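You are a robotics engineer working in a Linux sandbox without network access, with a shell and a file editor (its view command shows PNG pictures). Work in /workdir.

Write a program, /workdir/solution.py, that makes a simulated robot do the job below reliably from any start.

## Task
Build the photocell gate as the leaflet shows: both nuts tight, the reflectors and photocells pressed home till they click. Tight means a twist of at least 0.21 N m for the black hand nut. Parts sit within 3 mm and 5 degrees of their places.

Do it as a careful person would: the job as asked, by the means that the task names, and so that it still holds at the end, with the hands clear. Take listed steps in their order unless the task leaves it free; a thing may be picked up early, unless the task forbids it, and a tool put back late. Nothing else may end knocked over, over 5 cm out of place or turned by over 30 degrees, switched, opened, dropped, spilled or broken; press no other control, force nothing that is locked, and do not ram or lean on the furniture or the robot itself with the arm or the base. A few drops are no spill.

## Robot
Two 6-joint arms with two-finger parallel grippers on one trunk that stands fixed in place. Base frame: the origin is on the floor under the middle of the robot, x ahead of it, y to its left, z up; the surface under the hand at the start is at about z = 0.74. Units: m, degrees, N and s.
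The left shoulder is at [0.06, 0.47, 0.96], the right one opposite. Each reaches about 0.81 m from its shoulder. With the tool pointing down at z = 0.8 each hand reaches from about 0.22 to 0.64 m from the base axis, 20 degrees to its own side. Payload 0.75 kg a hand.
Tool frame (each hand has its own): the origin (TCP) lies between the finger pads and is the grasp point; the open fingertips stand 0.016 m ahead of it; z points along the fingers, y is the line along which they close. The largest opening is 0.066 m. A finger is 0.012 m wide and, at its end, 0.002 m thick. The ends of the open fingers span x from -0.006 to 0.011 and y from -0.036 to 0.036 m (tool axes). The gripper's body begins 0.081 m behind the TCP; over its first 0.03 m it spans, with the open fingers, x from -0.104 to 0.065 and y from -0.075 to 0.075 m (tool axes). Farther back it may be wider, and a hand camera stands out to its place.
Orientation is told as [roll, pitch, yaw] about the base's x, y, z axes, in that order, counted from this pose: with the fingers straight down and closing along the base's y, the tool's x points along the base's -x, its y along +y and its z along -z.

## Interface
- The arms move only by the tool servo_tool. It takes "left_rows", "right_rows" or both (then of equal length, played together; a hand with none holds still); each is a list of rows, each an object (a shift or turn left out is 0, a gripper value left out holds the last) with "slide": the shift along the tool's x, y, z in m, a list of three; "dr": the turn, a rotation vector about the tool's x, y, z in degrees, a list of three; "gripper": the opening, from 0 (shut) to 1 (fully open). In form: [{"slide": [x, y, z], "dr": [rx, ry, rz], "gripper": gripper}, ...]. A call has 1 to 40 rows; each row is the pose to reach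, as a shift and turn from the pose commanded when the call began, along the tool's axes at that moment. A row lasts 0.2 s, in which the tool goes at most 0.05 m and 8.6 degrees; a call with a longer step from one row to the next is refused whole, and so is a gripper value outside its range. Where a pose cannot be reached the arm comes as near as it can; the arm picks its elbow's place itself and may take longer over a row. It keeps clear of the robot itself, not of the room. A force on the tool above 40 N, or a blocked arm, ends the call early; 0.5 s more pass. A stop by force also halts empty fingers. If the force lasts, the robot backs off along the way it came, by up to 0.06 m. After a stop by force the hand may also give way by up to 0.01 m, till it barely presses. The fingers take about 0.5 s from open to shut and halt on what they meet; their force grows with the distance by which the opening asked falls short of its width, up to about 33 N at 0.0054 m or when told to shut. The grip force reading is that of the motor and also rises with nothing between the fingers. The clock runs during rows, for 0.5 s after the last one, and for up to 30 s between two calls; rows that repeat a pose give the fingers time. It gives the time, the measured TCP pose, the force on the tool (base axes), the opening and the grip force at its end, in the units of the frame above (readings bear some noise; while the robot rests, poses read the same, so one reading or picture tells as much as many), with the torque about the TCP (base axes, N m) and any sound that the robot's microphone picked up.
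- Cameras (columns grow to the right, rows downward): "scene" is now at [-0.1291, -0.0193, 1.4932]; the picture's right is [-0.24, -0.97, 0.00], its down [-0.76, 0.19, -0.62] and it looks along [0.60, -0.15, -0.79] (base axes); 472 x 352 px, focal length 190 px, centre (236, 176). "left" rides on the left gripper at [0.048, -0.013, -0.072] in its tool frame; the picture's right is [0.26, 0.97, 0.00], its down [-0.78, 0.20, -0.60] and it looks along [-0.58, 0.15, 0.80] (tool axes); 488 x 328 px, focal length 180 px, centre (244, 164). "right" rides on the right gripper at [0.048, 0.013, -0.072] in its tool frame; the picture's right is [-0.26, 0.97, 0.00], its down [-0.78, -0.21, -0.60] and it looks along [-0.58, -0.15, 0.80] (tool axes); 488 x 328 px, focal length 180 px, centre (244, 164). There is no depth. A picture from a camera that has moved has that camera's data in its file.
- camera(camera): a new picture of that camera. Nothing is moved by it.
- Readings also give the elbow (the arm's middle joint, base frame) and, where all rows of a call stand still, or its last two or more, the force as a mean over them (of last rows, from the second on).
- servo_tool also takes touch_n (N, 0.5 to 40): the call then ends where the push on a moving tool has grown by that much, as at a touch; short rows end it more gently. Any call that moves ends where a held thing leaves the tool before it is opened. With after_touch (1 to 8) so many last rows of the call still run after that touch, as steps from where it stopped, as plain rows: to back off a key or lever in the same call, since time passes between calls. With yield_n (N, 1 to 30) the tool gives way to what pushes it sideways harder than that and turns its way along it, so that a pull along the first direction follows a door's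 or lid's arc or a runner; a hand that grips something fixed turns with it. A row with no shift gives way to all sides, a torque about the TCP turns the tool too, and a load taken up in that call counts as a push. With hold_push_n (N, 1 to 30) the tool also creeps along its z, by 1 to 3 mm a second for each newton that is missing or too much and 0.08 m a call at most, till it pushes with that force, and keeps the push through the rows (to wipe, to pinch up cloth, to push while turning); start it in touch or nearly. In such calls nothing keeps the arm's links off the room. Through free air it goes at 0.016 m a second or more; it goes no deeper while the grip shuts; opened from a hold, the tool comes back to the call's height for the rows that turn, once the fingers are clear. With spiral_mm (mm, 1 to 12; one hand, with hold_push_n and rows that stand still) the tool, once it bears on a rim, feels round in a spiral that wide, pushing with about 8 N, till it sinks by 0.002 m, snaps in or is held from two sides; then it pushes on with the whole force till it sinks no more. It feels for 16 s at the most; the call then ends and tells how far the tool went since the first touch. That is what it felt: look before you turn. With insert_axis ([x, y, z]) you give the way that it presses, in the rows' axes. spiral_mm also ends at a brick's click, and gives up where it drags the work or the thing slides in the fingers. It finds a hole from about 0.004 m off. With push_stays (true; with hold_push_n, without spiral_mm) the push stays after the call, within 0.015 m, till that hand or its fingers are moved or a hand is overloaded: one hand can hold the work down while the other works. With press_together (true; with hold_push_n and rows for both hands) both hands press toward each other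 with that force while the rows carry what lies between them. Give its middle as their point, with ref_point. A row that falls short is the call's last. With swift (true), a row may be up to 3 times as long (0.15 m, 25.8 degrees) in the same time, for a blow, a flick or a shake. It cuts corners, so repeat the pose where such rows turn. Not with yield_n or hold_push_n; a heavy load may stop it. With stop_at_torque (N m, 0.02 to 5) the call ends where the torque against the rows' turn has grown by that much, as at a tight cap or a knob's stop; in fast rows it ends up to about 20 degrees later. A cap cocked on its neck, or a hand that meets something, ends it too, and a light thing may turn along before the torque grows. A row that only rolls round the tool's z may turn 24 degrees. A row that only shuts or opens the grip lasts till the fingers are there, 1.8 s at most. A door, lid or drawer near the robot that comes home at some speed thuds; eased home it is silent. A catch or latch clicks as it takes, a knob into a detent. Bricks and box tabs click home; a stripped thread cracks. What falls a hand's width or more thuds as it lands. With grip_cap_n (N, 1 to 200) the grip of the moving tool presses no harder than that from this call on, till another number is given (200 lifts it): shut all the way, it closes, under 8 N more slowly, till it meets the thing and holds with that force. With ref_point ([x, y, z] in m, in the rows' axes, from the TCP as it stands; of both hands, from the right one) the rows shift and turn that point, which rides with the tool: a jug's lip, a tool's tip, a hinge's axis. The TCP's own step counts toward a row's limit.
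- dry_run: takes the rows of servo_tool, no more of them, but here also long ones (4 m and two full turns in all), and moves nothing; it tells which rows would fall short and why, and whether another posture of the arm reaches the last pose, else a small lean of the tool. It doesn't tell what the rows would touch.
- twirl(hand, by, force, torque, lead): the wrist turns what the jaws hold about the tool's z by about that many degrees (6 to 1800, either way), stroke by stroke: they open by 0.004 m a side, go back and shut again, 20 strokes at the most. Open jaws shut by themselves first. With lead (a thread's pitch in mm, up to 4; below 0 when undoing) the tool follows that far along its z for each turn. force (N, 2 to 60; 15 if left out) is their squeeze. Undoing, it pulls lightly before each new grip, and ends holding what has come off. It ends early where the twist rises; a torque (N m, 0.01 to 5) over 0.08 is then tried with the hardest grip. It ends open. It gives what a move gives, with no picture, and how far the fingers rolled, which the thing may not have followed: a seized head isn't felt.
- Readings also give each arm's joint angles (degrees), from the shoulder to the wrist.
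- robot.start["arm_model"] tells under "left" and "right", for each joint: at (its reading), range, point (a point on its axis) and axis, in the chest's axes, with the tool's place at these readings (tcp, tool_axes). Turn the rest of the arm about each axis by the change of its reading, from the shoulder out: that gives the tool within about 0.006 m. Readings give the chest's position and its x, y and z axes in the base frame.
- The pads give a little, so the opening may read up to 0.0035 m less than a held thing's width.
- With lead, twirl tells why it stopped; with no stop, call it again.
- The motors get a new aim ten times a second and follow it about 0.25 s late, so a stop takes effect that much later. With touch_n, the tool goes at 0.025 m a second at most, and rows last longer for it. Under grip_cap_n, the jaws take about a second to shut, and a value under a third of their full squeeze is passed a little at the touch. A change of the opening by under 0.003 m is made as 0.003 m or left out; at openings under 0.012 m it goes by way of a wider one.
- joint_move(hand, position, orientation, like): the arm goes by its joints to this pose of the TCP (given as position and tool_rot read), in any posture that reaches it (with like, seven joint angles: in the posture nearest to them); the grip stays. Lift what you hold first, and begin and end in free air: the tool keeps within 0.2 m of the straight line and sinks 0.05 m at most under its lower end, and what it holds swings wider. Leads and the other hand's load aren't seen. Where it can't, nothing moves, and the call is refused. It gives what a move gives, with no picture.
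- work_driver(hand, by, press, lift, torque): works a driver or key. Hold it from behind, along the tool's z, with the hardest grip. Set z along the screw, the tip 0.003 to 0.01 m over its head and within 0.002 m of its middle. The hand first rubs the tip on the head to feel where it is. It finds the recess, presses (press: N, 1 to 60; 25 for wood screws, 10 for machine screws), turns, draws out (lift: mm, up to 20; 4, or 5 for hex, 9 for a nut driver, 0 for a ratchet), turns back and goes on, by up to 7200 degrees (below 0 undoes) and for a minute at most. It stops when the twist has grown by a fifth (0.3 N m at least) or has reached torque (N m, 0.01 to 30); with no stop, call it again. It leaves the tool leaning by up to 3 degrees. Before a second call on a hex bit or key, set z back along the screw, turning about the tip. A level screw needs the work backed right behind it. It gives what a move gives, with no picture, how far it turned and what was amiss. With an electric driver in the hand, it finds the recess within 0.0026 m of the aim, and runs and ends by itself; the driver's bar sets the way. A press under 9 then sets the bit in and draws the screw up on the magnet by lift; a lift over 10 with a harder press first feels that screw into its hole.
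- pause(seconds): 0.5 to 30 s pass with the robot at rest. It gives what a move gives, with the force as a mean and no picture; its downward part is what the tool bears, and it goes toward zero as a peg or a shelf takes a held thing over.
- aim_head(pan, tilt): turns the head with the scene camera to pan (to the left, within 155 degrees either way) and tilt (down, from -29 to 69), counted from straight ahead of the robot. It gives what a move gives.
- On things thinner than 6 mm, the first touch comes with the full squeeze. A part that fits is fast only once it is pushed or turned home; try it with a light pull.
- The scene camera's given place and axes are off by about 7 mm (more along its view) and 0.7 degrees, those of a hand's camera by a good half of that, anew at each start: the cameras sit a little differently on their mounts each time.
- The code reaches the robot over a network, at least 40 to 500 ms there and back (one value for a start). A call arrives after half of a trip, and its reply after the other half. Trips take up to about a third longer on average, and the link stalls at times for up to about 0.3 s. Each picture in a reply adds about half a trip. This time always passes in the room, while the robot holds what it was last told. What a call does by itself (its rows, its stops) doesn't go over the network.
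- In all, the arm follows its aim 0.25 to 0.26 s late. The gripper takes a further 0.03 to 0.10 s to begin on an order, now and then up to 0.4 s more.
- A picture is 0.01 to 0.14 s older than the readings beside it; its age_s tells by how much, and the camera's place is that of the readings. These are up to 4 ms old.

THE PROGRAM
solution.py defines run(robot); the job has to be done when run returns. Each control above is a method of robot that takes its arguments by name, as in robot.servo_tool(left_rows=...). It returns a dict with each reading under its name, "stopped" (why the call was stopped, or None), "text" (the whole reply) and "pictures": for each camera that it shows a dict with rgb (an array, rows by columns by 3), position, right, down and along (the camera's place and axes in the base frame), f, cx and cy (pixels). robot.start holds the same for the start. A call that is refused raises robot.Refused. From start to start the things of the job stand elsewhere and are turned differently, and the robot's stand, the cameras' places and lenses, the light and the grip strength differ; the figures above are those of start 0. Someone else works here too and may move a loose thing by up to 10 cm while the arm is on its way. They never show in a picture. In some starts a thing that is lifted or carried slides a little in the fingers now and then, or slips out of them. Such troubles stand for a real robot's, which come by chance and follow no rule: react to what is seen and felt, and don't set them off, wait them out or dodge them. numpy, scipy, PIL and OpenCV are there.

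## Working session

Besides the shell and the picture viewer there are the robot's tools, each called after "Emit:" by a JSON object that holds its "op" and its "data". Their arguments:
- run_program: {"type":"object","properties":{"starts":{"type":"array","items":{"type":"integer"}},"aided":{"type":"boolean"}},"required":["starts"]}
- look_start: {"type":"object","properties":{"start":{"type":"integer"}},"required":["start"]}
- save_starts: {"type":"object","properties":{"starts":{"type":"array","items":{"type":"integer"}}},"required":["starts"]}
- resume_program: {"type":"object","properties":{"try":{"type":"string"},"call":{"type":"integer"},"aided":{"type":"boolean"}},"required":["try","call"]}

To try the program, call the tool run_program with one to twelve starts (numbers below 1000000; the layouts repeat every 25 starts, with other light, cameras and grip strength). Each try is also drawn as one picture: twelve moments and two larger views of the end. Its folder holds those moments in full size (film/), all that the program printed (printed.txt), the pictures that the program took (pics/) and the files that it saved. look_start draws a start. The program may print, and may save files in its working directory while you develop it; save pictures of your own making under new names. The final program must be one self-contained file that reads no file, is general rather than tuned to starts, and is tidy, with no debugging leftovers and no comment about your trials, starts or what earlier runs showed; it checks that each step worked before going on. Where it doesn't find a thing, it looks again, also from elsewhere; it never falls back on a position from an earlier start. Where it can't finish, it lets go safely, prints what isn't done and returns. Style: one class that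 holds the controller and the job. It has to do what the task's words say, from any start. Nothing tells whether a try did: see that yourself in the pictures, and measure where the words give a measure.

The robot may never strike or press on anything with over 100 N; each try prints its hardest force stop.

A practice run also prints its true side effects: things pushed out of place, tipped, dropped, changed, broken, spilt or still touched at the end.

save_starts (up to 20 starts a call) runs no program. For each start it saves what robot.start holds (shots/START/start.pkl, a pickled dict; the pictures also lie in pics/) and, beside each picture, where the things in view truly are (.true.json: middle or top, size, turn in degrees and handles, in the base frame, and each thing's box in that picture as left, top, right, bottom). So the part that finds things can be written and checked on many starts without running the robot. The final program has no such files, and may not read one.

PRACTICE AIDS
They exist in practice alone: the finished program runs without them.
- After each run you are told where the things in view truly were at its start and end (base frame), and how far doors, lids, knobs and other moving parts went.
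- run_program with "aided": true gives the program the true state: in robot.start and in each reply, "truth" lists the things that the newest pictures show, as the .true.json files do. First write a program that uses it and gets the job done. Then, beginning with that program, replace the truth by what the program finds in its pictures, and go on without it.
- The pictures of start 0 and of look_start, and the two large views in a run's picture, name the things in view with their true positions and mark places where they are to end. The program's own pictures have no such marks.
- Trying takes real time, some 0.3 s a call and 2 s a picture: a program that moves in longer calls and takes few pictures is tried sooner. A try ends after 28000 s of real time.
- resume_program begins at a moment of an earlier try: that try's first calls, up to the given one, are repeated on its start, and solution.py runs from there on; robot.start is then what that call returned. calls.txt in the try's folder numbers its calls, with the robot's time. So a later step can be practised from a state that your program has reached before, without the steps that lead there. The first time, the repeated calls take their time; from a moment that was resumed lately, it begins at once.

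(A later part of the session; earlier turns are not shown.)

```bash
cd /workdir; cat src/f_job.py; cat src/z_dev.py
```

```text
    # ------------------------------------------------------------ finding things

    def peek(self, hand, point, swing=0):
        """Looks at a point on the table with a hand's camera. Tells whether the hand could get there."""
        point = np.r_[point[:2], TABLE]
        for distance, lean in grid((0.3, 0.36), range(0, 60, 5)):
            tool = turn(Z, heading(point - SHOULDER[hand]) + swing) @ turn(Y, -lean) @ DOWN
            tool = frame(point - apply(tool, CAMERA[hand][:3, 3] + distance * unit(Z - X / 3))) @ tool
            if tool[2, 3] > 0.915 and self.reaches(hand, tool) and self.room(gripper(hand, WIDEST), tool, self.obstacles()) > 0.02:
                self.travel(hand, tool, WIDEST)
                self.look(hand)
                return True
        return False

    def overview(self, pan=0):
        for hand in HANDS:
            self.park(hand)
        self.call("aim_head", pan=pan, tilt=50)
        self.look("scene")

    def survey(self):
        """A first look at everything, which also calibrates the arms against each other."""
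        self.overview()
        for hand, side in (("right", -1), ("left", 1)):
            for base in self.all_of("base"):
                self.peek(hand, self.middle(base))
            for x, y in TABLE_POINTS[:4]:
                self.peek(hand, np.array([x, y * side]))

    def search(self):
        """Looks around, first where something was last seen, until every part is found."""
        lost = self.last_seen[:-3:-1]
        table = [np.array([x, y * side]) for x, y in TABLE_POINTS for side in (1, -1)]
        for swing in (0, 65, -65):
            doubtful = [self.middle(thing) for thing in self.things if thing.trust < 1 and thing.kind in HANDLING]
            for point in doubtful + lost + [None] + table:
                if not self.missing():
                    break
                if point is None:
                    self.overview(swing / 4)
                else:
                    any(self.peek(hand, point, swing) for hand in (HANDS if point[1] > -0.02 else HANDS[::-1]))
        self.not_found = self.missing()

    # ------------------------------------------------------------ handling parts

    def confirm(self, hand, thing, planned):
        """Looks at a thing that is about to be gripped. Raises Setback if it is not as planned."""
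        self.look(hand)
        if not (self.knows(thing) and self.fits(thing.fit)):
            thing.trust = min(thing.trust, 0)
            raise Setback(f"the {thing.kind} is not where it was")
        change = untwist(inverse(planned) @ self.pose(thing))
        if norm(change[:3]) > 0.012 or norm(change[3:]) > 10 * DEG:
            raise Setback(f"the {thing.kind} does not lie as it seemed to")

    def take_hold(self, hand, thing, grasp):
        """Comes down on a thing and closes the fingers on it."""
        width, opening, planned = HANDLING[thing.kind].width, HANDLING[thing.kind].opening, self.pose(thing)
        self.travel(hand, lifted(planned @ grasp, HOVER), WIDEST)
        self.confirm(hand, thing, planned)
        if self.room(gripper(hand, opening), self.pose(thing) @ grasp, self.obstacles(thing)) < -4 * MM:
            raise Setback(f"something is in the way of the {thing.kind}")
        self.glide(hand, lifted(self.pose(thing) @ grasp, 0.018), opening=opening)
        self.confirm(hand, thing, planned)
        self.glide(hand, self.pose(thing) @ grasp)
        self.settle(hand, self.pose(thing) @ grasp, PAD, 1.2 * MM)
        local = inverse(self.tool(hand)) @ self.pose(thing)
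        if not -5 < self.grip(hand, 0) - width < 4:
            self.grip(hand, opening)
            self.glide(hand, lifted(self.tool(hand), HOVER))
            self.loosen(thing, doubts(4, 0, 0, 5))
            self.look(hand)
            raise Setback(f"the fingers did not close well on the {thing.kind}")
        # The pads centre the thing and square it up; along them it stays as it was.
        error = untwist(frame(-PAD) @ local @ grasp @ frame(PAD)) * [1, 0, 1, 0, 1, 0]
        local = frame(PAD) @ twist(error) @ frame(-PAD) @ inverse(squared(thing.kind, grasp))
        self.attach(thing, hand, local, GRIP_DOUBT)

    def inspect_load(self, hand):
        """Looks how the held thing sits in the fingers now, and tells whether that was seen. Raises Setback if it is gone."""
        for _ in range(2):
            self.check_load(hand)
            self.look(hand)
            if self.fits(self.held(hand).fit):
                return True
        return False

    def pick(self, hand, thing, grasp):
        rise = self.rise(thing)
        self.take_hold(hand, thing, grasp)
        self.glide(hand, lifted(self.tool(hand), rise))
        self.inspect_load(hand)

    def let_go(self, hand, parent, local, spread, rise=HOVER):
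        """Opens the fingers on a thing that now stands by itself, rises, and looks at it."""
        thing = self.held(hand)
        self.grip(hand, HANDLING[thing.kind].opening)
        self.attach(thing, parent, local, spread)
        self.glide(hand, lifted(self.tool(hand), rise), 10 * MM)
        self.grip(hand, WIDEST)
        self.look(hand)
        thing.trust = 2 * self.fits(thing.fit)

    def put_down(self, hand, pose):
        thing = self.held(hand)
        self.travel(hand, lifted(pose @ inverse(thing.local), 0.018))
        self.inspect_load(hand)
        if self.room(thing.shape, pose, self.obstacles()) < 2 * MM:
            raise Setback(f"the place for the {thing.kind} is taken")
        self.glide(hand, lifted(pose @ inverse(thing.local), -1.5 * MM), 4 * MM)
        self.check_load(hand)
        if norm((self.pose(thing) - pose)[:3, 3]) > 0.015:
            raise Setback(f"the {thing.kind} does not get down to the table")
        rest = self.rested(thing.kind, self.pose(thing))
        self.let_go(hand, None, rest, resting_doubts(rest, 2))

    def set_aside(self, hand):
        """Puts down what a hand holds, wherever there is room."""
        thing = self.held(hand)
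        if thing:
            obstacles = self.obstacles()
            spots = self.free_spots(thing, obstacles + self.site())
            pose = self.put_down_pose(hand, thing, inverse(thing.local), spots, obstacles)[1]
            if pose is None:
                raise Setback(f"there is no room to put down the {thing.kind}")
            self.put_down(hand, pose)

    def move(self, thing, keep_out=None):
        """Takes a loose thing to a better place. Tells whether there was a way to."""
        plan = self.plan_move(thing, keep_out or self.site())
        if plan:
            hand, grasp, pose = plan
            self.pick(hand, thing, grasp)
            self.put_down(hand, pose)
        return bool(plan)

    def tow(self, thing, trouble):
        """Slides a long thing to where it gives less trouble, or first moves a part that is in its way."""
        plan = self.plan_tow(thing, trouble)
        if not plan:
            return False
        hand, grasp, poses, in_way = plan
        if in_way:
            swept = [(thing.shape, pose, 0.02) for pose in poses]
            site = [(MODELS["gate"], poses[-1], 0)] if thing is self.base else self.site()
            return any(self.move(other, swept + site) for other in in_way)
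        self.take_hold(hand, thing, grasp)
        lag = np.zeros(3)
        try:
            for pose in poses[1:] + [poses[-1]] * 2:
                goal = pose @ grasp
                self.follow(hand, line(frame(lag) @ self.tool(hand), frame(lag) @ goal, 0.01))
                lag = lag + 0.8 * (goal - self.tool(hand))[:3, 3] * [1, 1, 0]
                lag *= min(1, 0.055 / norm(lag))
                self.check_load(hand)
            self.follow(hand, line(frame(0.5 * lag) @ self.tool(hand), self.tool(hand), 0.01))
        finally:
            if self.held(hand):
                self.let_go(hand, None, self.rested(thing.kind, self.pose(thing)), doubts(4, 0.3, 0.1, 4))
        return True

    def bring_near(self, thing):
        """Makes a part easier for the left hand to take. Tells whether anything could be done."""
        if thing.kind == "bar" and thing.parent is None and self.bar_trouble(thing.local) > 2.5 and self.tow(thing, self.bar_trouble):
            return True
        near = [other for other in self.things if self.is_loose(other) and norm(self.middle(other) - self.middle(thing)) < 0.12]
        near.sort(key=lambda other: norm(self.middle(other) - self.middle(thing)))
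        return self.move(thing) or any(self.move(other, self.site() + [(thing.shape, self.pose(thing), 0.05)])
                                       for other in near if other is not thing)

    def fetch(self, kind, place):
        """Gets a part of a kind into the left hand, gripped so that it can be fitted at a place."""
        for _ in range(8):
            parts = sorted((thing for thing in self.all_of(kind) if thing.seat is None and thing.trust > 0),
                           key=lambda thing: (thing.parent is not self.base, thing.trust < 2, norm(self.middle(thing)[:2] - HANDOVER)))
            for thing in parts:
                found = self.fitting_grasp(thing, self.pose(thing), place)
                if found:
                    self.pick("left", thing, found[1])
                    return thing
            if not any(self.bring_near(thing) for thing in parts):
                break
        self.not_found = []
        raise Setback(f"no {kind} can be got hold of")

    # ------------------------------------------------------------ fitting parts

    def touch_pose(self, thing, place, entry):
        return self.entries(thing.kind, place)[entry] @ inverse(thing.local)

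    def bring(self, thing, place):
        """Carries the held part to above its place, and tells in which of its like poses it is to go on."""
        found, planned = self.best_entry(thing.kind, place, inverse(thing.local)), self.base.local
        if not found:
            raise Setback(f"there is no room to fit the {thing.kind}")
        height, aside = 0.045 if thing.kind == "block" else 0.018, LOOK_FROM.get(thing.kind, (0, 0, 0))
        self.travel("left", lifted(self.touch_pose(thing, place, found[1]), height) @ frame(aside))
        self.inspect_load("left")
        if not any(self.fits(other.fit) for other in self.things if other is self.base or other.seat is not None):
            self.base.trust = min(self.base.trust, 0)
        if self.base.trust < 1 or norm((self.base.local - planned)[:3, 3]) > 0.02:
            raise Setback("the base is not where it was")
        if thing.kind in LOOK_FROM:
            self.glide("left", lifted(self.touch_pose(thing, place, found[1]), height - 7 * MM))
        return found[1]

    def line_up(self, thing, place, entry, shift):
        """Holds the part just above where it goes on, shifted sideways. Gives the tool's pose at first touch."""
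        touch = frame(shift) @ self.touch_pose(thing, place, entry)
        self.glide("left", lifted(touch, 5 * MM), 4 * MM)
        for _ in range(3):
            before = touch @ inverse(self.tool("left"))
            if not self.inspect_load("left"):
                raise Setback(f"it is not clear how the {thing.kind} sits in the fingers")
            touch = frame(shift) @ self.touch_pose(thing, place, entry)
            change = norm(apply(touch @ inverse(self.tool("left")) - before, self.middle(thing)))
            self.settle("left", lifted(touch, 4 * MM), thing.local[:3, 3], 0.7 * MM)
            if change < 1.5 * MM:
                break
        return touch

    def sunk(self, thing, touch):
        """How far the held part is below where it first touches."""
        return apply(touch - self.tool("left"), thing.local[:3, 3])[2]

    def feel_in(self, thing, touch):
        """Lowers the held part step by step, with a small circling push where it sticks. Tells whether it has sunk in."""
        around, enough = np.arange(16) * np.pi / 4, HANDLING[thing.kind].sure * MM
        # A photocell would swing in the fingers under such a push.
        widths = [] if thing.kind == "photocell" else [4 * MM, 2 * MM]
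        self.glide("left", lifted(touch, -1.5 * MM), 2.5 * MM)
        while self.sunk(thing, touch) < enough:
            before = self.sunk(thing, touch)
            self.glide("left", lifted(touch, -before - 3.5 * MM), 2.5 * MM)
            self.check_load("left")
            if self.sunk(thing, touch) < min(before + 1.5 * MM, enough):
                if not widths:
                    return False
                circle = widths.pop() * np.c_[np.cos(around), np.sin(around)]
                self.bear("left", thing.local[:3, 3], [12], np.r_[circle, np.zeros((2, 2))])
        return True

    def press_home(self, thing, touch):
        """Takes a part that has found its way down to its seat. Tells whether it got there, with a click if it has one."""
        depth, foot = HANDLING[thing.kind].depth * MM, thing.local[:3, 3]
        if thing.kind == "nut":
            return True
        # A block is let drop the last bit, or its post would meet the palm.
        rest = depth - self.sunk(thing, touch) - 4 * MM * (thing.kind == "block")
        self.glide("left", frame(apply(self.tool("left") - touch, foot) - Z * rest) @ touch, 4 * MM)
        self.check_load("left")
        if thing.kind == "block":
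            return self.sunk(thing, touch) > depth - 0.012
        for force in (12, 20, 27, 33) if thing.kind in CLICKING else (12,):
            self.bear("left", foot, [force - 4, force, force])
            if self.clicked() or self.sunk(thing, touch) > depth + 0.015:
                break
        self.bear("left", foot, [force / 2, 0])
        self.check_load("left")
        return self.clicked() if thing.kind in CLICKING else self.sunk(thing, touch) > depth - 4 * MM

    def clicked(self):
        return "snap" in self.sounds or "click" in self.sounds

    def insert(self, thing, place):
        """Puts the held part on at its place and lets it go there."""
        entry, seat = self.bring(thing, place), seat_pose(thing.kind, place)
        for shift in SHIFTS:
            touch = self.line_up(thing, place, entry, self.base.local[:3, :2] @ shift)
            if not self.best_entry(thing.kind, place, inverse(thing.local)):
                raise Setback(f"the {thing.kind} has slid too far in the fingers")
            if self.feel_in(thing, touch) and self.press_home(thing, touch):
                break
            self.glide("left", lifted(self.tool("left"), self.sunk(thing, touch) + 0.01), 4 * MM)
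        else:
            raise Setback(f"the {thing.kind} does not go on")
        if thing.kind == "nut":
            self.roll("left", -STROKE - self.aim["left"][5], stop_at_torque=0.15)
            seat = lifted(seat, 7 * MM)
        self.let_go("left", self.base, seat, doubts(0.7, 3, 1.5, 2), HOVER + 0.085 * (thing.kind == "block"))

    def accept(self, thing, place):
        """Enters a part that was left at its place as fitted, if it has clicked or the picture shows that it sits there."""
< truncated lines 286-303 >
...se(kind, place)
        if norm((self.tool("left") - seat)[:2, 3]) < 0.1:
            self.glide("left", self.raised("left", self.tool("left"), self.tool("left")[2, 3] + HANDLING[kind].depth * MM + HOVER))
            self.grip("left", WIDEST)
            thing = self.add(kind, self.base, lifted(seat_pose(kind, place), 3 * MM), doubts(0.7, 4, 1.5, 2))
            self.look("left")
            if self.fits(thing.fit) and thing.fit.match > 0.7:
                self.accept(thing, place)
            else:
                self.forget(thing)

    def wind_up(self, degrees):
        """Lifts the open fingers clear of the bar and turns the wrist back to an angle."""
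        self.glide("left", lifted(self.tool("left"), 0.014))
        self.roll("left", degrees - self.aim["left"][5])

    def reach_round(self, nut, point):
        """Lowers the open fingers round a nut on its stud, with a point of the tool on its axis."""
        for _ in range(2):
            self.loosen(nut, doubts(0.2, 1.2, 0, 0))
            self.look("left")
            if self.fits(nut.fit):
                break
        else:
            self.forget(nut)
            raise Setback("the nut is not on its stud")
        middle = np.r_[self.middle(nut)[:2], self.base.local[2, 3] + (HANDLING["nut"].seat + 12) * MM]
        goal = frame(middle) @ turn(Z, heading(self.tool("left")[:3, 1]) - 90) @ DOWN @ frame(-point)
        if norm((goal - self.tool("left"))[:2, 3]) > 6 * MM:
            self.glide("left", lifted(goal, 0.02))
        self.glide("left", goal)
        self.settle("left", goal, point, 1.2 * MM)

    def twist_felt(self, degrees):
        """Turns the wrist on a little, and tells the twist that it then bears."""
        self.roll("left", -degrees)
        return self.reading["left_torque"][2]

    def tighten(self, nut):
        """Turns a seated nut on in small steps with the full grip. Gives the most twist beyond the wrist's friction."""
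        self.wind_up(90)
        friction = np.mean([self.twist_felt(6) for _ in range(5)])
        self.reach_round(nut, PAD)
        self.grip("left", 0)
        twists, most = [0, 0], 0
        while most < TWIST and len(twists) < 28 and self.opening("left") / MM > HANDLING["nut"].width - 4.5:
            twists.append(self.twist_felt(2 if twists[-1] > 0.1 else 5) - friction)
            most = max(most, np.mean(twists[-3:]))
        self.grip("left", WIDEST)
        return most

    def screw_down(self, nut):
        """Runs a nut down its stud stroke by stroke, with a light grip, and then tightens it."""
        above = frame(self.middle(nut) + Z * HOVER) @ turn(Z, heading(self.middle(nut) - SHOULDER["left"])) @ DOWN
        if norm((above - self.tool("left"))[:3, 3]) > 0.03:
            self.travel("left", above, WIDEST)
        stops = 0
        for _ in range(16):
            self.wind_up(STROKE)
            self.reach_round(nut, PAD * Z)
            self.grip("left", 0, LIGHT_GRIP)
            stops = 0 if self.roll("left", -2 * STROKE, stop_at_torque=0.09) else stops + 1
            self.grip("left", WIDEST)
            seated = stops and nut.local[2, 3] / MM < HANDLING["nut"].seat + 1 + 1.5 * stops
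            tight = seated and self.tighten(nut) > LEAST_TWIST
            if tight:
                break
        self.glide("left", lifted(self.tool("left"), HOVER), 10 * MM)
        if not tight:
            raise Setback("the nut does not get tight")

    # ------------------------------------------------------------ the job

    def place_base(self):
        """Slides the base toward where it is best built on. Tells whether that is done."""
        return self.base_trouble(self.base.local) < 1.5 or not self.tow(self.base, self.base_trouble)

    def clear_site(self):
        """Moves a part that the growing gate would hem in. Tells whether none is left."""
        for thing in filter(self.is_loose, self.things):
            distance, obstacles = self.room(thing.shape, thing.local, self.site()), self.obstacles(thing) + self.site()
            if norm(self.middle(thing) - self.middle(self.base)) < 0.3 and thing.kind != "reflector" and (distance < 0.012 or not any(
                    cost < 6 for hand in HANDS for cost, _ in islice(
                        self.picks(hand, thing, thing.local, grasp_set(thing.kind, "move"), obstacles), 1))):
                if self.move(thing):
                    return False
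        return True

    def prepare(self):
        """Makes the site ready to build on; the base is only slid while it is bare of posts. Tells whether that is done."""
        return (self.fitted("post", POST_PLACES[0]) or self.place_base()) and self.clear_site()

    def fit(self, kind, place):
        """One step of the leaflet."""
        try:
            if not self.fitted(kind, place):
                thing, self.sounds = self.fetch(kind, place), ""
                self.insert(thing, place)
                self.accept(thing, place)
            if kind == "nut":
                self.screw_down(self.fitted(kind, place))
        except Setback:
            if kind in self.missing() and not self.held("left"):
                self.look_at_seat(kind, place)
            raise
        return True

    def attempt(self, step, *arguments):
        """Repeats a step until it tells that it is done; before each go the hands are emptied and lost parts found."""
        patience = 12
        while patience > 0:
            patience -= 1
            try:
                for hand in HANDS:
                    self.set_aside(hand)
                if self.missing() not in ([], self.not_found):
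                    self.search()
                if step(*arguments):
                    return True
            except Setback as setback:
                print("Setback:", setback)
                patience -= 2
        return False

    def build(self):
        """Does the job, and crosses off each step that is done."""
        with suppress(Setback):
            self.survey()
        rounds = 0
        while self.steps and rounds < 3:
            self.attempt(self.prepare)
            if self.attempt(self.fit, *self.steps[0]):
                self.steps, rounds = self.steps[1:], 0
            else:
                rounds += 1

    def finish(self):
        """Leaves the hands empty and clear of the work."""
        for hand in HANDS:
            for _ in range(3):
                with suppress(Setback):
                    self.set_aside(hand)
                    self.park(hand)

# ---------------------------------------------------------------- development harness
import os,pickle,time,traceback
np.set_printoptions(linewidth=220,suppress=True,precision=1)
NAME={'gate base':'base','gate post':'post','guide block':'block','cross bar':'bar','black hand nut':'nut','barrel photocell':'photocell','reflector':'reflector','leaflet':'leaflet'}
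LOG=None
def log(*a):
    global LOG
    LOG=LOG or open('log.txt','w');print(*a,file=LOG,flush=True)
class Tap:
    def __init__(s,robot): s.r=robot;s.Refused=robot.Refused;s.start=robot.start;s.n=0;s.most=1500;s.log=open('replies.pkl','wb');s.truth=[];pickle.dump(('start',{},robot.start),s.log)
    def __getattr__(s,name):
        def f(**k):
            if s.n>s.most: raise Enough()
            s.n+=1;r=getattr(s.r,name)(**k);pickle.dump((name,k,r),s.log);s.log.flush()
            if name=='camera': s.truth=r.get('truth',[]);s.rgb=r['pictures'][k['camera']]['rgb']
            else:
                x=[l for l in r['text'].split('\n') if not (l.startswith('stops so far') and 'stopped' not in r['text']) and not l.startswith(('time','left_','right_','chest','head pan','left joints','right joints','truth'))]
                if x: log(f'  [{s.n}] {name}:',' | '.join(x)[:400])
            return r
        return f
def slim(g):
    d={k:v for k,v in g.__dict__.items() if k not in('robot','survey')};sh=[t.shape for t in g.things]
    for t in g.things: t.shape=None
    b=pickle.dumps(d)
    for t,x in zip(g.things,sh): t.shape=x
    return b
_init=Setback.__init__
def _noted(s,*a): _init(s,*a);log('SETBACK',*a)
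Setback.__init__=_noted
def draw(g,view,rgb,scale=2):
    m=cv2.resize(rgb[...,::-1],None,fx=scale,fy=scale,interpolation=cv2.INTER_CUBIC);L=[]
    for t,pose,e in g.outlines(view,g.things):
        col=(255,255,0) if g.fits(t.fit) else (255,0,255)
        for u in e.pixels: cv2.circle(m,tuple(int(round(((a+.5)*scale-.5)*16)) for a in u),8,col,-1,cv2.LINE_AA,4)
        L.append((e.pixels.mean(0)*scale,t))
    flip=view.camera!='scene'
    if flip: m=m[::-1,::-1].copy()
    for u,t in L:
        if flip: u=np.array(m.shape[1::-1])-u
        if t.fit: cv2.putText(m,f'{t.kind[:3]} {t.fit.match*100:.0f} {t.fit.fill*100:.0f}',(int(u[0])+8,int(u[1])+25),0,.4,(0,255,255),1,cv2.LINE_AA)
    cv2.putText(m,f'{g.robot.n} {view.camera}',(5,20),0,.6,(0,255,255),2)
    return m
def P(p): return '(%.0f,%.0f,%.0f y%.0f t%.0f)'%(*p[:3,3]*1e3,heading(p[:3,0]),angle(p[:3,2],Z))
class Dev(GateBuilder):
    def say(s,*a): log(f'[{s.robot.n} {s.reading["time"]:.0f}s]',*a)
    def look(s,camera):
        os.makedirs('states',exist_ok=True);open(f'states/{s.robot.n+1}.pkl','wb').write(slim(s));v=super().look(camera);open(f'states/{s.robot.n}a.pkl','wb').write(slim(s));os.makedirs('seen',exist_ok=True);cv2.imwrite(f'seen/{s.robot.n:04d}.jpg',draw(s,v,s.robot.rgb));return v
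    def true(s,kind,near):
        "true foot of the thing of a kind nearest to a point, in the true base's frame"
        T=s.robot.truth;b=[t for t in T if t['name']=='gate base'];c=[t for t in T if NAME[t['name']]==kind]
        if not b or not c: return ''
        t=min(c,key=lambda t:norm(np.array(t['centre'])-near));yaw=b[0]['yaw']+180*(abs(wrap(b[0]['yaw']-heading(s.base.local[:3,0])))>90)
        return f"TRUE {apply(inverse(frame([*b[0]['centre'][:2],TABLE])@turn(Z,yaw)),t['centre'])*1e3} tilt {t['tilt']} yaw {wrap(t['yaw']-yaw,90):.0f}"
    def est(s,t):
        p=inverse(s.pose(s.base))@s.pose(t);return f"{t.kind} est {apply(p,t.shape.middle)*1e3} z-axis {p[:2,2]/DEG} yaw {wrap(heading(p[:3,0]),90):.1f}"+(f' fit {t.fit.match:.2f} {t.fit.fill:.2f} {t.fit.share:.2f} ' if t.fit else ' unseen ')+s.true(t.kind,s.middle(t))
    def pick(s,hand,thing,grasp):
        s.say('pick',hand,thing.kind,P(s.pose(thing)),'lean %.0f'%angle((s.pose(thing)@grasp)[:3,2],-Z));super().pick(hand,thing,grasp)
        s.say('  holds %.1f'%(s.opening(hand)*1e3),'in hand off',untwist(frame(-PAD)@thing.local@grasp@frame(PAD))/np.repeat([MM,DEG],3),thing.fit and '%.2f %.2f'%(thing.fit.match,thing.fit.fill))
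    def put_down(s,hand,pose):
        t=s.held(hand);super().put_down(hand,pose);s.say('  put at',P(pose),'now',P(s.pose(t)),t.fit and '%.2f %.2f'%(t.fit.match,t.fit.fill))
    def plan_tow(s,thing,trouble):
        p=super().plan_tow(thing,trouble);s.say('tow',thing.kind,P(thing.local),'%.1f'%trouble(thing.local),p and (p[0],P(p[2][-1]),[t.kind for t in p[3]]));return p
    def settle(s,hand,goal,point,tol):
        n=s.robot.n;m0=apply(goal,point)-apply(s.tool(hand),point);r=super().settle(hand,goal,point,tol)
        if tol<1e-3 or s.robot.n-n>3: s.say('    settle',s.robot.n-n,m0*1e3,'->',(apply(goal,point)-apply(s.tool(hand),point))*1e3)
        return r
    def command(s,hand,steps,opening=None,**o):
        q0=s.joints(hand);a0=s.aim[hand];r=super().command(hand,steps,opening,**o)
        with open('moves.pkl','ab') as f: pickle.dump((s.robot.n,hand,q0,a0,np.array(steps),s.joints(hand),s.reading[hand+'_ft_force'],s.reading[hand+'_torque'],s.aim_known[hand],getattr(s.held(hand),'kind',None)),f)
        return r
    def bear(s,hand,point,forces,shifts=((0,0),)):
        p0=apply(s.tool(hand),point);r=super().bear(hand,point,forces,shifts);t=s.held(hand)
        s.say('    bear',forces[-1],'w %.0f'%(np.ptp(np.array(shifts)[:,0])*500),'moved',(apply(s.tool(hand),point)-p0)*1e3,'foot',apply(inverse(s.pose(s.base))@s.tool(hand),point)*1e3,s.reading[hand+'_ft_force']);return r
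    def fit(s,kind,place):
        s.call('pause',seconds=.5);s.checkpoint(f'{kind}{place}_{s.robot.n}');r=super().fit(kind,place);s.say('DONE',kind,place);return r
    def line_up(s,thing,place,entry,shift):
        r=super().line_up(thing,place,entry,shift);s.say('  lined up',shift[:2]*1e3,s.est(thing));return r
    def feel_in(s,thing,touch):
        r=super().feel_in(thing,touch);s.say('  feel_in',r,'sunk %.1f'%(s.sunk(thing,touch)*1e3));return r
    def press_home(s,thing,touch):
        r=super().press_home(thing,touch);s.say('  press_home',r,'sunk %.1f'%(s.sunk(thing,touch)*1e3));return r
    def accept(s,thing,place):
        s.say('  accept?',s.est(thing));super().accept(thing,place)
    def reach_round(s,nut,point):
        super().reach_round(nut,point);s.say('  round',s.est(nut))
    def twist_felt(s,d):
        r=super().twist_felt(d);s.tw=getattr(s,'tw',[])+[(r,round(s.opening('left')*1e3,1))];return r
    def tighten(s,nut):
        s.tw=[];r=super().tighten(nut);s.say('  TIGHT %.2f'%r,s.tw,'grip',s.reading['left_grasp_force']);return r
    def search(s):
        s.say('search',s.missing());super().search();s.say('searched',s.missing(),s.stock())
    def survey(s):
        r=super().survey();s.say('survey',s.missing(),s.stock());return r
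    def stock(s): return ' '.join(f'{t.kind[:3]}{P(s.pose(t))}t{t.trust}' for t in s.things if t.seat is None and t.kind not in FIXED)
    def inspect_load(s,hand):
        t=s.held(hand);a=t.local;n=s.robot.n;r=super().inspect_load(hand);d=untwist(frame(-PAD)@t.local@inverse(a)@frame(PAD))/np.repeat([MM,DEG],3)
        if norm(d[:3])>1.5 or norm(d[3:])>2.5 or s.robot.n-n>1: s.say('  SLID',t.kind,d,s.robot.n-n,t.fit and '%.2f %.2f'%(t.fit.match,t.fit.fill))
        return r
    def checkpoint(s,name):
        pickle.dump((s.robot.n,pickle.loads(slim(s))),open(f'ck_{name}.pkl','wb'));s.say('checkpoint',name)
def restore(robot):
    import glob
    for f in sorted(glob.glob('/workdir/runs/*/ck_*.pkl'))[::-1]:
        n,d=pickle.load(open(f,'rb'))
        if 'last_seen' in d and abs(d['reading']['time']-robot.start['time'])<.3 and norm(np.subtract(d['reading']['left_position'],robot.start['left_position']))<1e-3:
            g=Dev.__new__(Dev);g.__dict__=d;g.robot=Tap(robot);g.robot.n=n;print('restored',f);g.steps=d.get('steps') or [x for x in STEPS if not g.fitted(*x)]
            for t in g.things: t.shape=MODELS['empty stand' if t.kind=='stand' else t.kind]
            return g
def begin(robot):
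    cv2.setNumThreads(1)
    return restore(robot) if robot.start['time']>1 else Dev(Tap(robot))
class Enough(BaseException): pass
def carry_on(g):
    try:
        g.build();g.finish();g.say('LEFT',g.steps);print('LEFT',g.steps,g.robot.n,'calls','cpu %.0f'%time.process_time())
    except Enough: print('CUT OFF',g.steps)
    except Exception: traceback.print_exc(file=__import__('sys').stdout)
def run(robot):
    g=begin(robot)
    if robot.start['time']>1: g.survey=lambda:None
    carry_on(g)
```

```bash
cd /workdir; sed -n 280,308p src/f_job.py; cat src/b_parts.py; cat src/d_motion.py
```

```text
            self.roll("left", -STROKE - self.aim["left"][5], stop_at_torque=0.15)
            seat = lifted(seat, 7 * MM)
        self.let_go("left", self.base, seat, doubts(0.7, 3, 1.5, 2), HOVER + 0.085 * (thing.kind == "block"))

    def accept(self, thing, place):
        """Enters a part that was left at its place as fitted, if it has clicked or the picture shows that it sits there."""
        seat = seat_pose(thing.kind, place)
        if not self.fits(thing.fit):
            self.glide("left", self.raised("left", self.tool("left"), self.tool("left")[2, 3] + 0.03))
            self.look("left")
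        error = untwist(inverse(seat) @ thing.local)
        seen = self.knows(thing) and self.fits(thing.fit)
        sits = error[2] < 2.5 * MM and norm(error[:2]) < 3 * MM and norm(error[3:]) < 4.5 * DEG
        if thing.kind == "nut" and seen:
            self.attach(thing, self.base, lifted(seat, error[2]), doubts(0.6, 2, 0.3, 1))
        elif self.clicked() if thing.kind in CLICKING else seen and sits:
            self.attach(thing, self.base, seat, doubts(0.6, 0.4, 0.4, 1))
        else:
            raise Setback(f"the {thing.kind} does not sit well")
        thing.seat, thing.trust = place, 3

    def look_at_seat(self, kind, place):
        """Sees whether a part that was lost above its place has fallen into it."""
        seat = self.base.local @ seat_pose(kind, place)
        if norm((self.tool("left") - seat)[:2, 3]) < 0.1:
            self.glide("left", self.raised("left", self.tool("left"), self.tool("left")[2, 3] + HANDLING[kind].depth * MM + HOVER))
            self.grip("left", WIDEST)
            thing = self.add(kind, self.base, lifted(seat_pose(kind, place), 3 * MM), doubts(0.7, 4, 1.5, 2))
            self.look("left")
POST_PLACES, PEG_PLACES, STAND_PLACES = (-108, 108), (-52, 0, 52), (-26, 26)
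BLOCK_OUTLINE = np.array([[14, 14], [40, 6], [40, -6], [14, -14]])
POST = [(stack(box(1, 1), (0, 12), (4.5, 15), (113, 15), (114, 13)), GREY),
        (stack(disc(1, corners=12), (114, 8), (141, 8), (143.5, 6.3)), CHROME)]
STAND = [(prism(box(113, 32), 0, 4), BLACK)] + [(prism(box(23, 23, x), 4, 14), BLACK) for x in STAND_PLACES]
MODELS = {
    "base": model([(prism(box(270, 79.6), 0.5, 11.5), BLUE)]
                  + [(prism(box(30, 30, x), 11.5, 37), GREY) for x in POST_PLACES]
                  + [(prism(disc(7, x, corners=12), 11.5, 19.5), CHROME) for x in PEG_PLACES],
                  [(box(18, 18, x), 37) for x in POST_PLACES]
                  + [(disc(8, x, y, 12), 12) for x in POST_PLACES for y in (-28, 28)]),
    "reflector": model([(prism(disc(29.7), 0.7, 13.9), RED)], rounded=True),
    "post": model(POST),
    "block": model([(prism(np.vstack([BLOCK_OUTLINE, -BLOCK_OUTLINE]), 0, 30), GREEN)], [(box(16.8, 16.8), 30)]),
    "bar": model([(prism(box(252, 31.8), 0.5, 14.5), GREY)],
                 [(disc(8.6, x, corners=12), 14.5) for x in POST_PLACES] + [(disc(18.3, x), 14.5) for x in PEG_PLACES]),
    "nut": model([(prism(disc(30.8), 0.8, 15.6), BLACK)], [(disc(13.7), 17)]),
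    "photocell": model([(prism(disc(16.7), 0.5, 19.5), ORANGE_OR_PINK), (prism(disc(17.8), 19.5, 64), CHROME),
                        (prism(disc(25), 40, 44), VAGUE), (prism(disc(12.5), 64, 72), CHROME),
                        (stack(disc(1), (72, 15.5), (79.7, 15.5), (85, 12.8)), CHROME)]),
    "rack": model([(prism(box(160, 36), 0, 43), BLACK), (prism(box(198, 24), 0, 3.5), BLACK)],
                  [(disc(20, x), 43) for x in PEG_PLACES]),
    "stand": model(STAND + [(points + [x, 0, 5], colour) for points, colour in POST for x in STAND_PLACES]),
    "empty stand": model(STAND),
    "gate": model([(prism(box(270, 80), 0, 68), BLUE), (prism(box(252, 32), 68, 160), GREY)], step=6 * MM),
    "leaflet": model([([[x, y, z] for x in (-210, 210) for y, z in ((0, 1), (133, 265), (134, 264), (1, 0))], GREY)], step=8 * MM),
}
# What the hands must keep clear of wherever the things are: the robot's own trunk and the wall beside the table.
WALL = 0.63
SURROUNDINGS = [(model([(corners, GREY)], step=0.05), np.eye(4), 0) for corners in (
    prism(box(200, 1200, 83), 700, 862), prism(box(900, 100, 500, WALL / MM + 50), 700, 1400))]
FINGER_SOLIDS = [np.array([[8.8, 0, 16.3], [-1.2, 0, 16.1], [8.8, 1, 16.3], [-1.2, 1, 16.1], [20.3, 5, -40], [20.8, 24, -39],
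                           [-21, 0, -52], [-19, 25, -58], [20.3, 6, -60], [20.3, 25, -60]]),
                 np.array([[x, y, z] for y in (5, 26) for x, z in
                           ((21, -38), (26, -43.5), (28, -49.5), (26, -56.5), (21, -85), (-26, -85), (-22, -52))])]
FINGER = model([(points, BLACK) for points in FINGER_SOLIDS])
FINGER_CORNERS = np.array([[8.4, 0.63, 17.7], [-1.24, 0.02, 16.09], [20.72, 28.04, -43.75], [-24.53, 6.52, -48.38]]) * MM
WIDEST, FINGERTIP_RANGE = 66, 0.11


@lru_cache(None)
def gripper(hand, opening):
    """A hand's model for an opening in millimetres: fingers, camera, rail, wrist and the bracket behind it."""
    fingers = [(points + [0, opening / 2, 0]) * [1, side, 1] for points in FINGER_SOLIDS for side in (1, -1)]
    camera = [[x, y * np.sign(CAMERA[hand][1, 3]), z] for y in (2, 27)
              for x, z in ((52, -67), (66, -80), (56, -95), (20, -105), (20, -90), (40, -77))]
    body = [prism(box(48, 152), -108, -81), prism(box(64, 64), -235, -108), prism(box(85, 52, -62), -150, -103)]
    return model([(points, BLACK) for points in fingers + [camera] + body], step=6 * MM)


    # ------------------------------------------------------------ moving

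    def call(self, control, **arguments):
        try:
            self.reading = {**self.reading, **getattr(self.robot, control)(**arguments)}
        except self.robot.Refused as refusal:
            raise Setback(f"{control} was refused: {refusal}") from refusal
        self.sounds += self.reading["text"].lower()

    def joints_for(self, hand, pose, rounds=3):
        """Joint readings at which the tool truly has a pose."""
        joints = backward(hand, pose)
        for _ in range(rounds):
            joints = backward(hand, forward(hand, joints) @ inverse(calibrated(hand, joints, self.errors[hand])) @ pose)
        return joints

    def reaches(self, hand, pose, spare=1.0):
        if norm(pose[:3, 3] - pose[:3, 2] * WRIST - SHOULDER[hand]) > 0.61:
            return False
        joints = self.joints_for(hand, pose, 1)
        return bool(np.all(joints > JOINT_LOW + spare * JOINT_SPARE) and np.all(joints < JOINT_HIGH - spare * JOINT_SPARE))

    def held(self, hand):
        return next((thing for thing in self.things if thing.parent == hand), None)

    def obstacles(self, *left_out):
        return SURROUNDINGS + [(thing.shape, self.pose(thing), 0.008 * (thing.kind == "leaflet")) for thing in self.things
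                               if thing.parent not in HANDS and not any(thing is other for other in left_out)]

    @staticmethod
    def room(shape, pose, obstacles):
        return min((gap(shape, pose, other, at) - margin for other, at, margin in obstacles), default=FAR)

    def command(self, hand, steps, opening=None, **options):
        """Commands a series of joint angles. Tells whether the arm got through unstopped."""
        rows = []
        for before, after in zip([self.aim[hand]] + steps, steps):
            change = untwist(inverse(forward(hand, before)) @ forward(hand, after))
            count = int(max(norm(change[:3]) / 0.03, norm(change[3:]) / 0.13, np.abs(after - before).max() / 8.2)) + 1
            rows += [before + (after - before) * (k + 1) / count for k in range(count)]
        grip = {} if opening is None else {"gripper": min(opening / WIDEST, 1)}
        for first in range(0, len(rows), 40):
            batch, start = rows[first:first + 40], inverse(forward(hand, self.aim[hand]))
            changes = [untwist(start @ forward(hand, joints)) for joints in batch]
            self.call("servo_tool", **options, **{hand + "_rows": [
                dict(slide=change[:3].tolist(), dr=np.degrees(change[3:]).tolist(), **grip) for change in changes]})
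            if self.reading["stopped"] or "out of reach" in self.reading["text"]:
                # The robot now commands the pose at which it stopped, which can only be guessed.
                lead = np.minimum(SAG + FRICTION, 0) if self.reading["stopped"] else SAG
                self.aim[hand], self.aim_known[hand] = self.joints(hand) + lead, False
                return False
            self.aim[hand] = batch[-1]
        return True

    def follow(self, hand, poses, opening=None, **options):
        """Moves the tool through true poses, with each joint's command ahead by its friction."""
        steps, before = [], self.joints(hand)
        lead = np.clip(self.aim[hand] - before - SAG, -FRICTION, FRICTION)
        for pose in poses:
            joints = self.joints_for(hand, pose, 2)
            lead = np.clip(lead + 4 * (joints - before), -FRICTION, FRICTION)
            steps.append(np.clip(joints + SAG + lead, JOINT_LOW, JOINT_HIGH))
            before = joints
        return self.command(hand, steps, opening, **options)

    def glide(self, hand, goal, step=6 * MM, opening=None, **options):
        """Moves the tool on a straight line and slows down at its end."""
        start = self.tool(hand)
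        poses = line(start, goal, step)
        return self.follow(hand, poses[:-1] + line(([start] + poses)[-2], goal, step / 2.5), opening, **options)

    def swings(self, hand, point):
        """For a degree of each joint: how far a point of the tool goes, and how far the tool turns about the upright."""
        joints, columns = self.joints(hand), []
        for step in np.eye(6) / 2:
            before, after = (calibrated(hand, joints + side * step, self.errors[hand]) for side in (-1, 1))
            columns.append(np.r_[apply(after, point) - apply(before, point), untwist(after @ inverse(before))[5]])
        return np.transpose(columns)

    def nudges(self, hand, point, shifts):
        """Turns of the wrist's light joints that shift a point of the tool sideways."""
        return np.array(shifts) @ np.pad(np.linalg.pinv(self.swings(hand, point)[[0, 1, 3], 3:])[:, :2].T, ((0, 0), (3, 0)))

    def bear(self, hand, point, forces, shifts=((0, 0),)):
        """Bears down with a point of the tool, by the give of the joints: a series of forces, and shifts sideways."""
        yields = -np.outer(forces, self.swings(hand, point)[2]) / DEG / STIFFNESS
        return self.command(hand, list(self.joints(hand) + SAG + yields + self.nudges(hand, point, shifts)))

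    def settle(self, hand, goal, point, tolerance):
        """Brings a point of the tool to where it is in the goal pose. The last bit is left to the wrist."""
        for _ in range(5):
            joints, miss = self.joints(hand), apply(goal, point) - apply(self.tool(hand), point)
            near = abs(miss[2]) < 2.5 * MM and norm(untwist(inverse(goal) @ self.tool(hand))[3:]) < 1.2 * DEG
            if near and norm(miss[:2]) < tolerance:
                return
            change = self.joints_for(hand, goal) - joints
            if near and norm(miss[:2]) < 2.5 * MM:
                change = 0.8 * self.nudges(hand, point, miss[:2])
            lead, way = self.aim[hand] - joints - SAG, np.sign(change)
            target = joints + SAG + np.where(np.abs(change) > LEAST_STEP, change + way * np.maximum(way * lead, FRICTION), 0.5 * lead)
            if not self.command(hand, list(np.linspace(self.aim[hand], target, 4)[1:]) + [target]):
                return

    def grip(self, hand, opening, force=FULL_GRIP):
        """Sets the opening (millimetres; 0 grips) and tells what it has become."""
        self.command(hand, [self.aim[hand]] * (3 if force == FULL_GRIP else 6), opening, grip_cap_n=force)
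        return self.opening(hand) / MM

    def roll(self, hand, degrees, **options):
        """Turns the wrist's last joint alone; below zero is clockwise."""
        return self.command(hand, [self.aim[hand] + np.eye(6)[5] * degrees] * 2, **options)

    def find_aim(self, hand):
        """In free air: makes the commanded pose a known one again."""
        if not self.aim_known[hand]:
            joints = np.clip(self.joints(hand) + SAG, JOINT_LOW + 1, JOINT_HIGH - 1)
            pose = forward(hand, joints) @ DOWN
            with suppress(Setback):
                self.call("joint_move", hand=hand, position=pose[:3, 3].tolist(),
                          orientation=Rotation.from_matrix(pose[:3, :3]).as_euler("xyz", degrees=True).tolist())
                self.aim[hand], self.aim_known[hand] = joints, True

    def raised(self, hand, pose, height):
        """A pose lifted to a height, and drawn toward the shoulder as far as the arm's reach asks for."""
        pose = lifted(pose, max(height - pose[2, 3], 0))
        for _ in range(12):
            if self.reaches(hand, pose, 0.5):
                break
            pose = frame(unit((SHOULDER[hand] - pose[:3, 3] + pose[:3, 2] * WRIST) * [1, 1, 0]) * 0.01) @ pose
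        return pose

    def route(self, hand, goal):
        """The lowest way to a pose on which the hand and its load keep clear of everything."""
        start, load, obstacles = self.tool(hand), self.held(hand), self.obstacles()
        shapes = [(gripper(hand, round(self.opening(hand) / MM) if load else WIDEST), np.eye(4))]
        shapes += [(load.shape, load.local)] if load else []

        def free(pose):
            return min(min(self.room(shape, pose @ local, obstacles), over_table(shape, pose @ local)) for shape, local in shapes)

        ends, best = [(pose, free(pose) - 2 * MM) for pose in (start, goal)], (-np.inf, None)
        for height in np.r_[0, max(start[2, 3], goal[2, 3]) + np.arange(0, 0.26, 0.025)]:
            first, last = self.raised(hand, start, height), self.raised(hand, goal, height)
            a, b = self.joints_for(hand, first), self.joints_for(hand, last)
            count = int(max(norm(first[:3, 3] - last[:3, 3]) / 0.022, np.abs(a - b).max() / 7)) + 2
            middle = [calibrated(hand, joints, self.errors[hand]) for joints in np.linspace(a, b, count)]
            poses, spare = line(start, first, 0.015) + middle + [last] + line(last, goal, 0.012), np.inf
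            for pose in poses:
                wanted = min([0.018] + [least + 0.15 * norm((pose - end)[:2, 3]) for end, least in ends])
                spare = min(spare, free(pose) - wanted)
                if spare < best[0]:
                    break
            if spare > best[0]:
                best = (spare, poses)
            if spare >= 0:
                break
        return best[1]

    def travel(self, hand, goal, opening=None):
        """Takes a hand through free air to a pose, with the other arm out of its way."""
        other = HANDS[hand == "left"]
        if goal is not PARK[hand]:
            self.park(other)
        for _ in range(3):
            self.find_aim(hand)
            if self.follow(hand, self.route(hand, goal), opening):
                break
            self.check_load(hand)
            self.glide(hand, self.raised(hand, self.tool(hand), self.tool(hand)[2, 3] + 0.04))
        self.check_load(hand)

    def park(self, hand):
        if norm(self.tool(hand)[:3, 3] - PARK[hand][:3, 3]) > 0.05:
            self.travel(hand, PARK[hand], None if self.held(hand) else WIDEST)

    def check_load(self, hand):
        """Raises Setback if the fingers have lost what they held."""
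        load = self.held(hand)
        for _ in range(5):
            if not load or self.reading[hand + "_grasp_force"] > 5 and self.opening(hand) / MM > 0.6 * HANDLING[load.kind].width:
                return
            if self.grip(hand, 0) < 0.6 * HANDLING[load.kind].width:
                break
        self.forget(load)
        raise Setback(f"the {load.kind} slipped out of the fingers")
```

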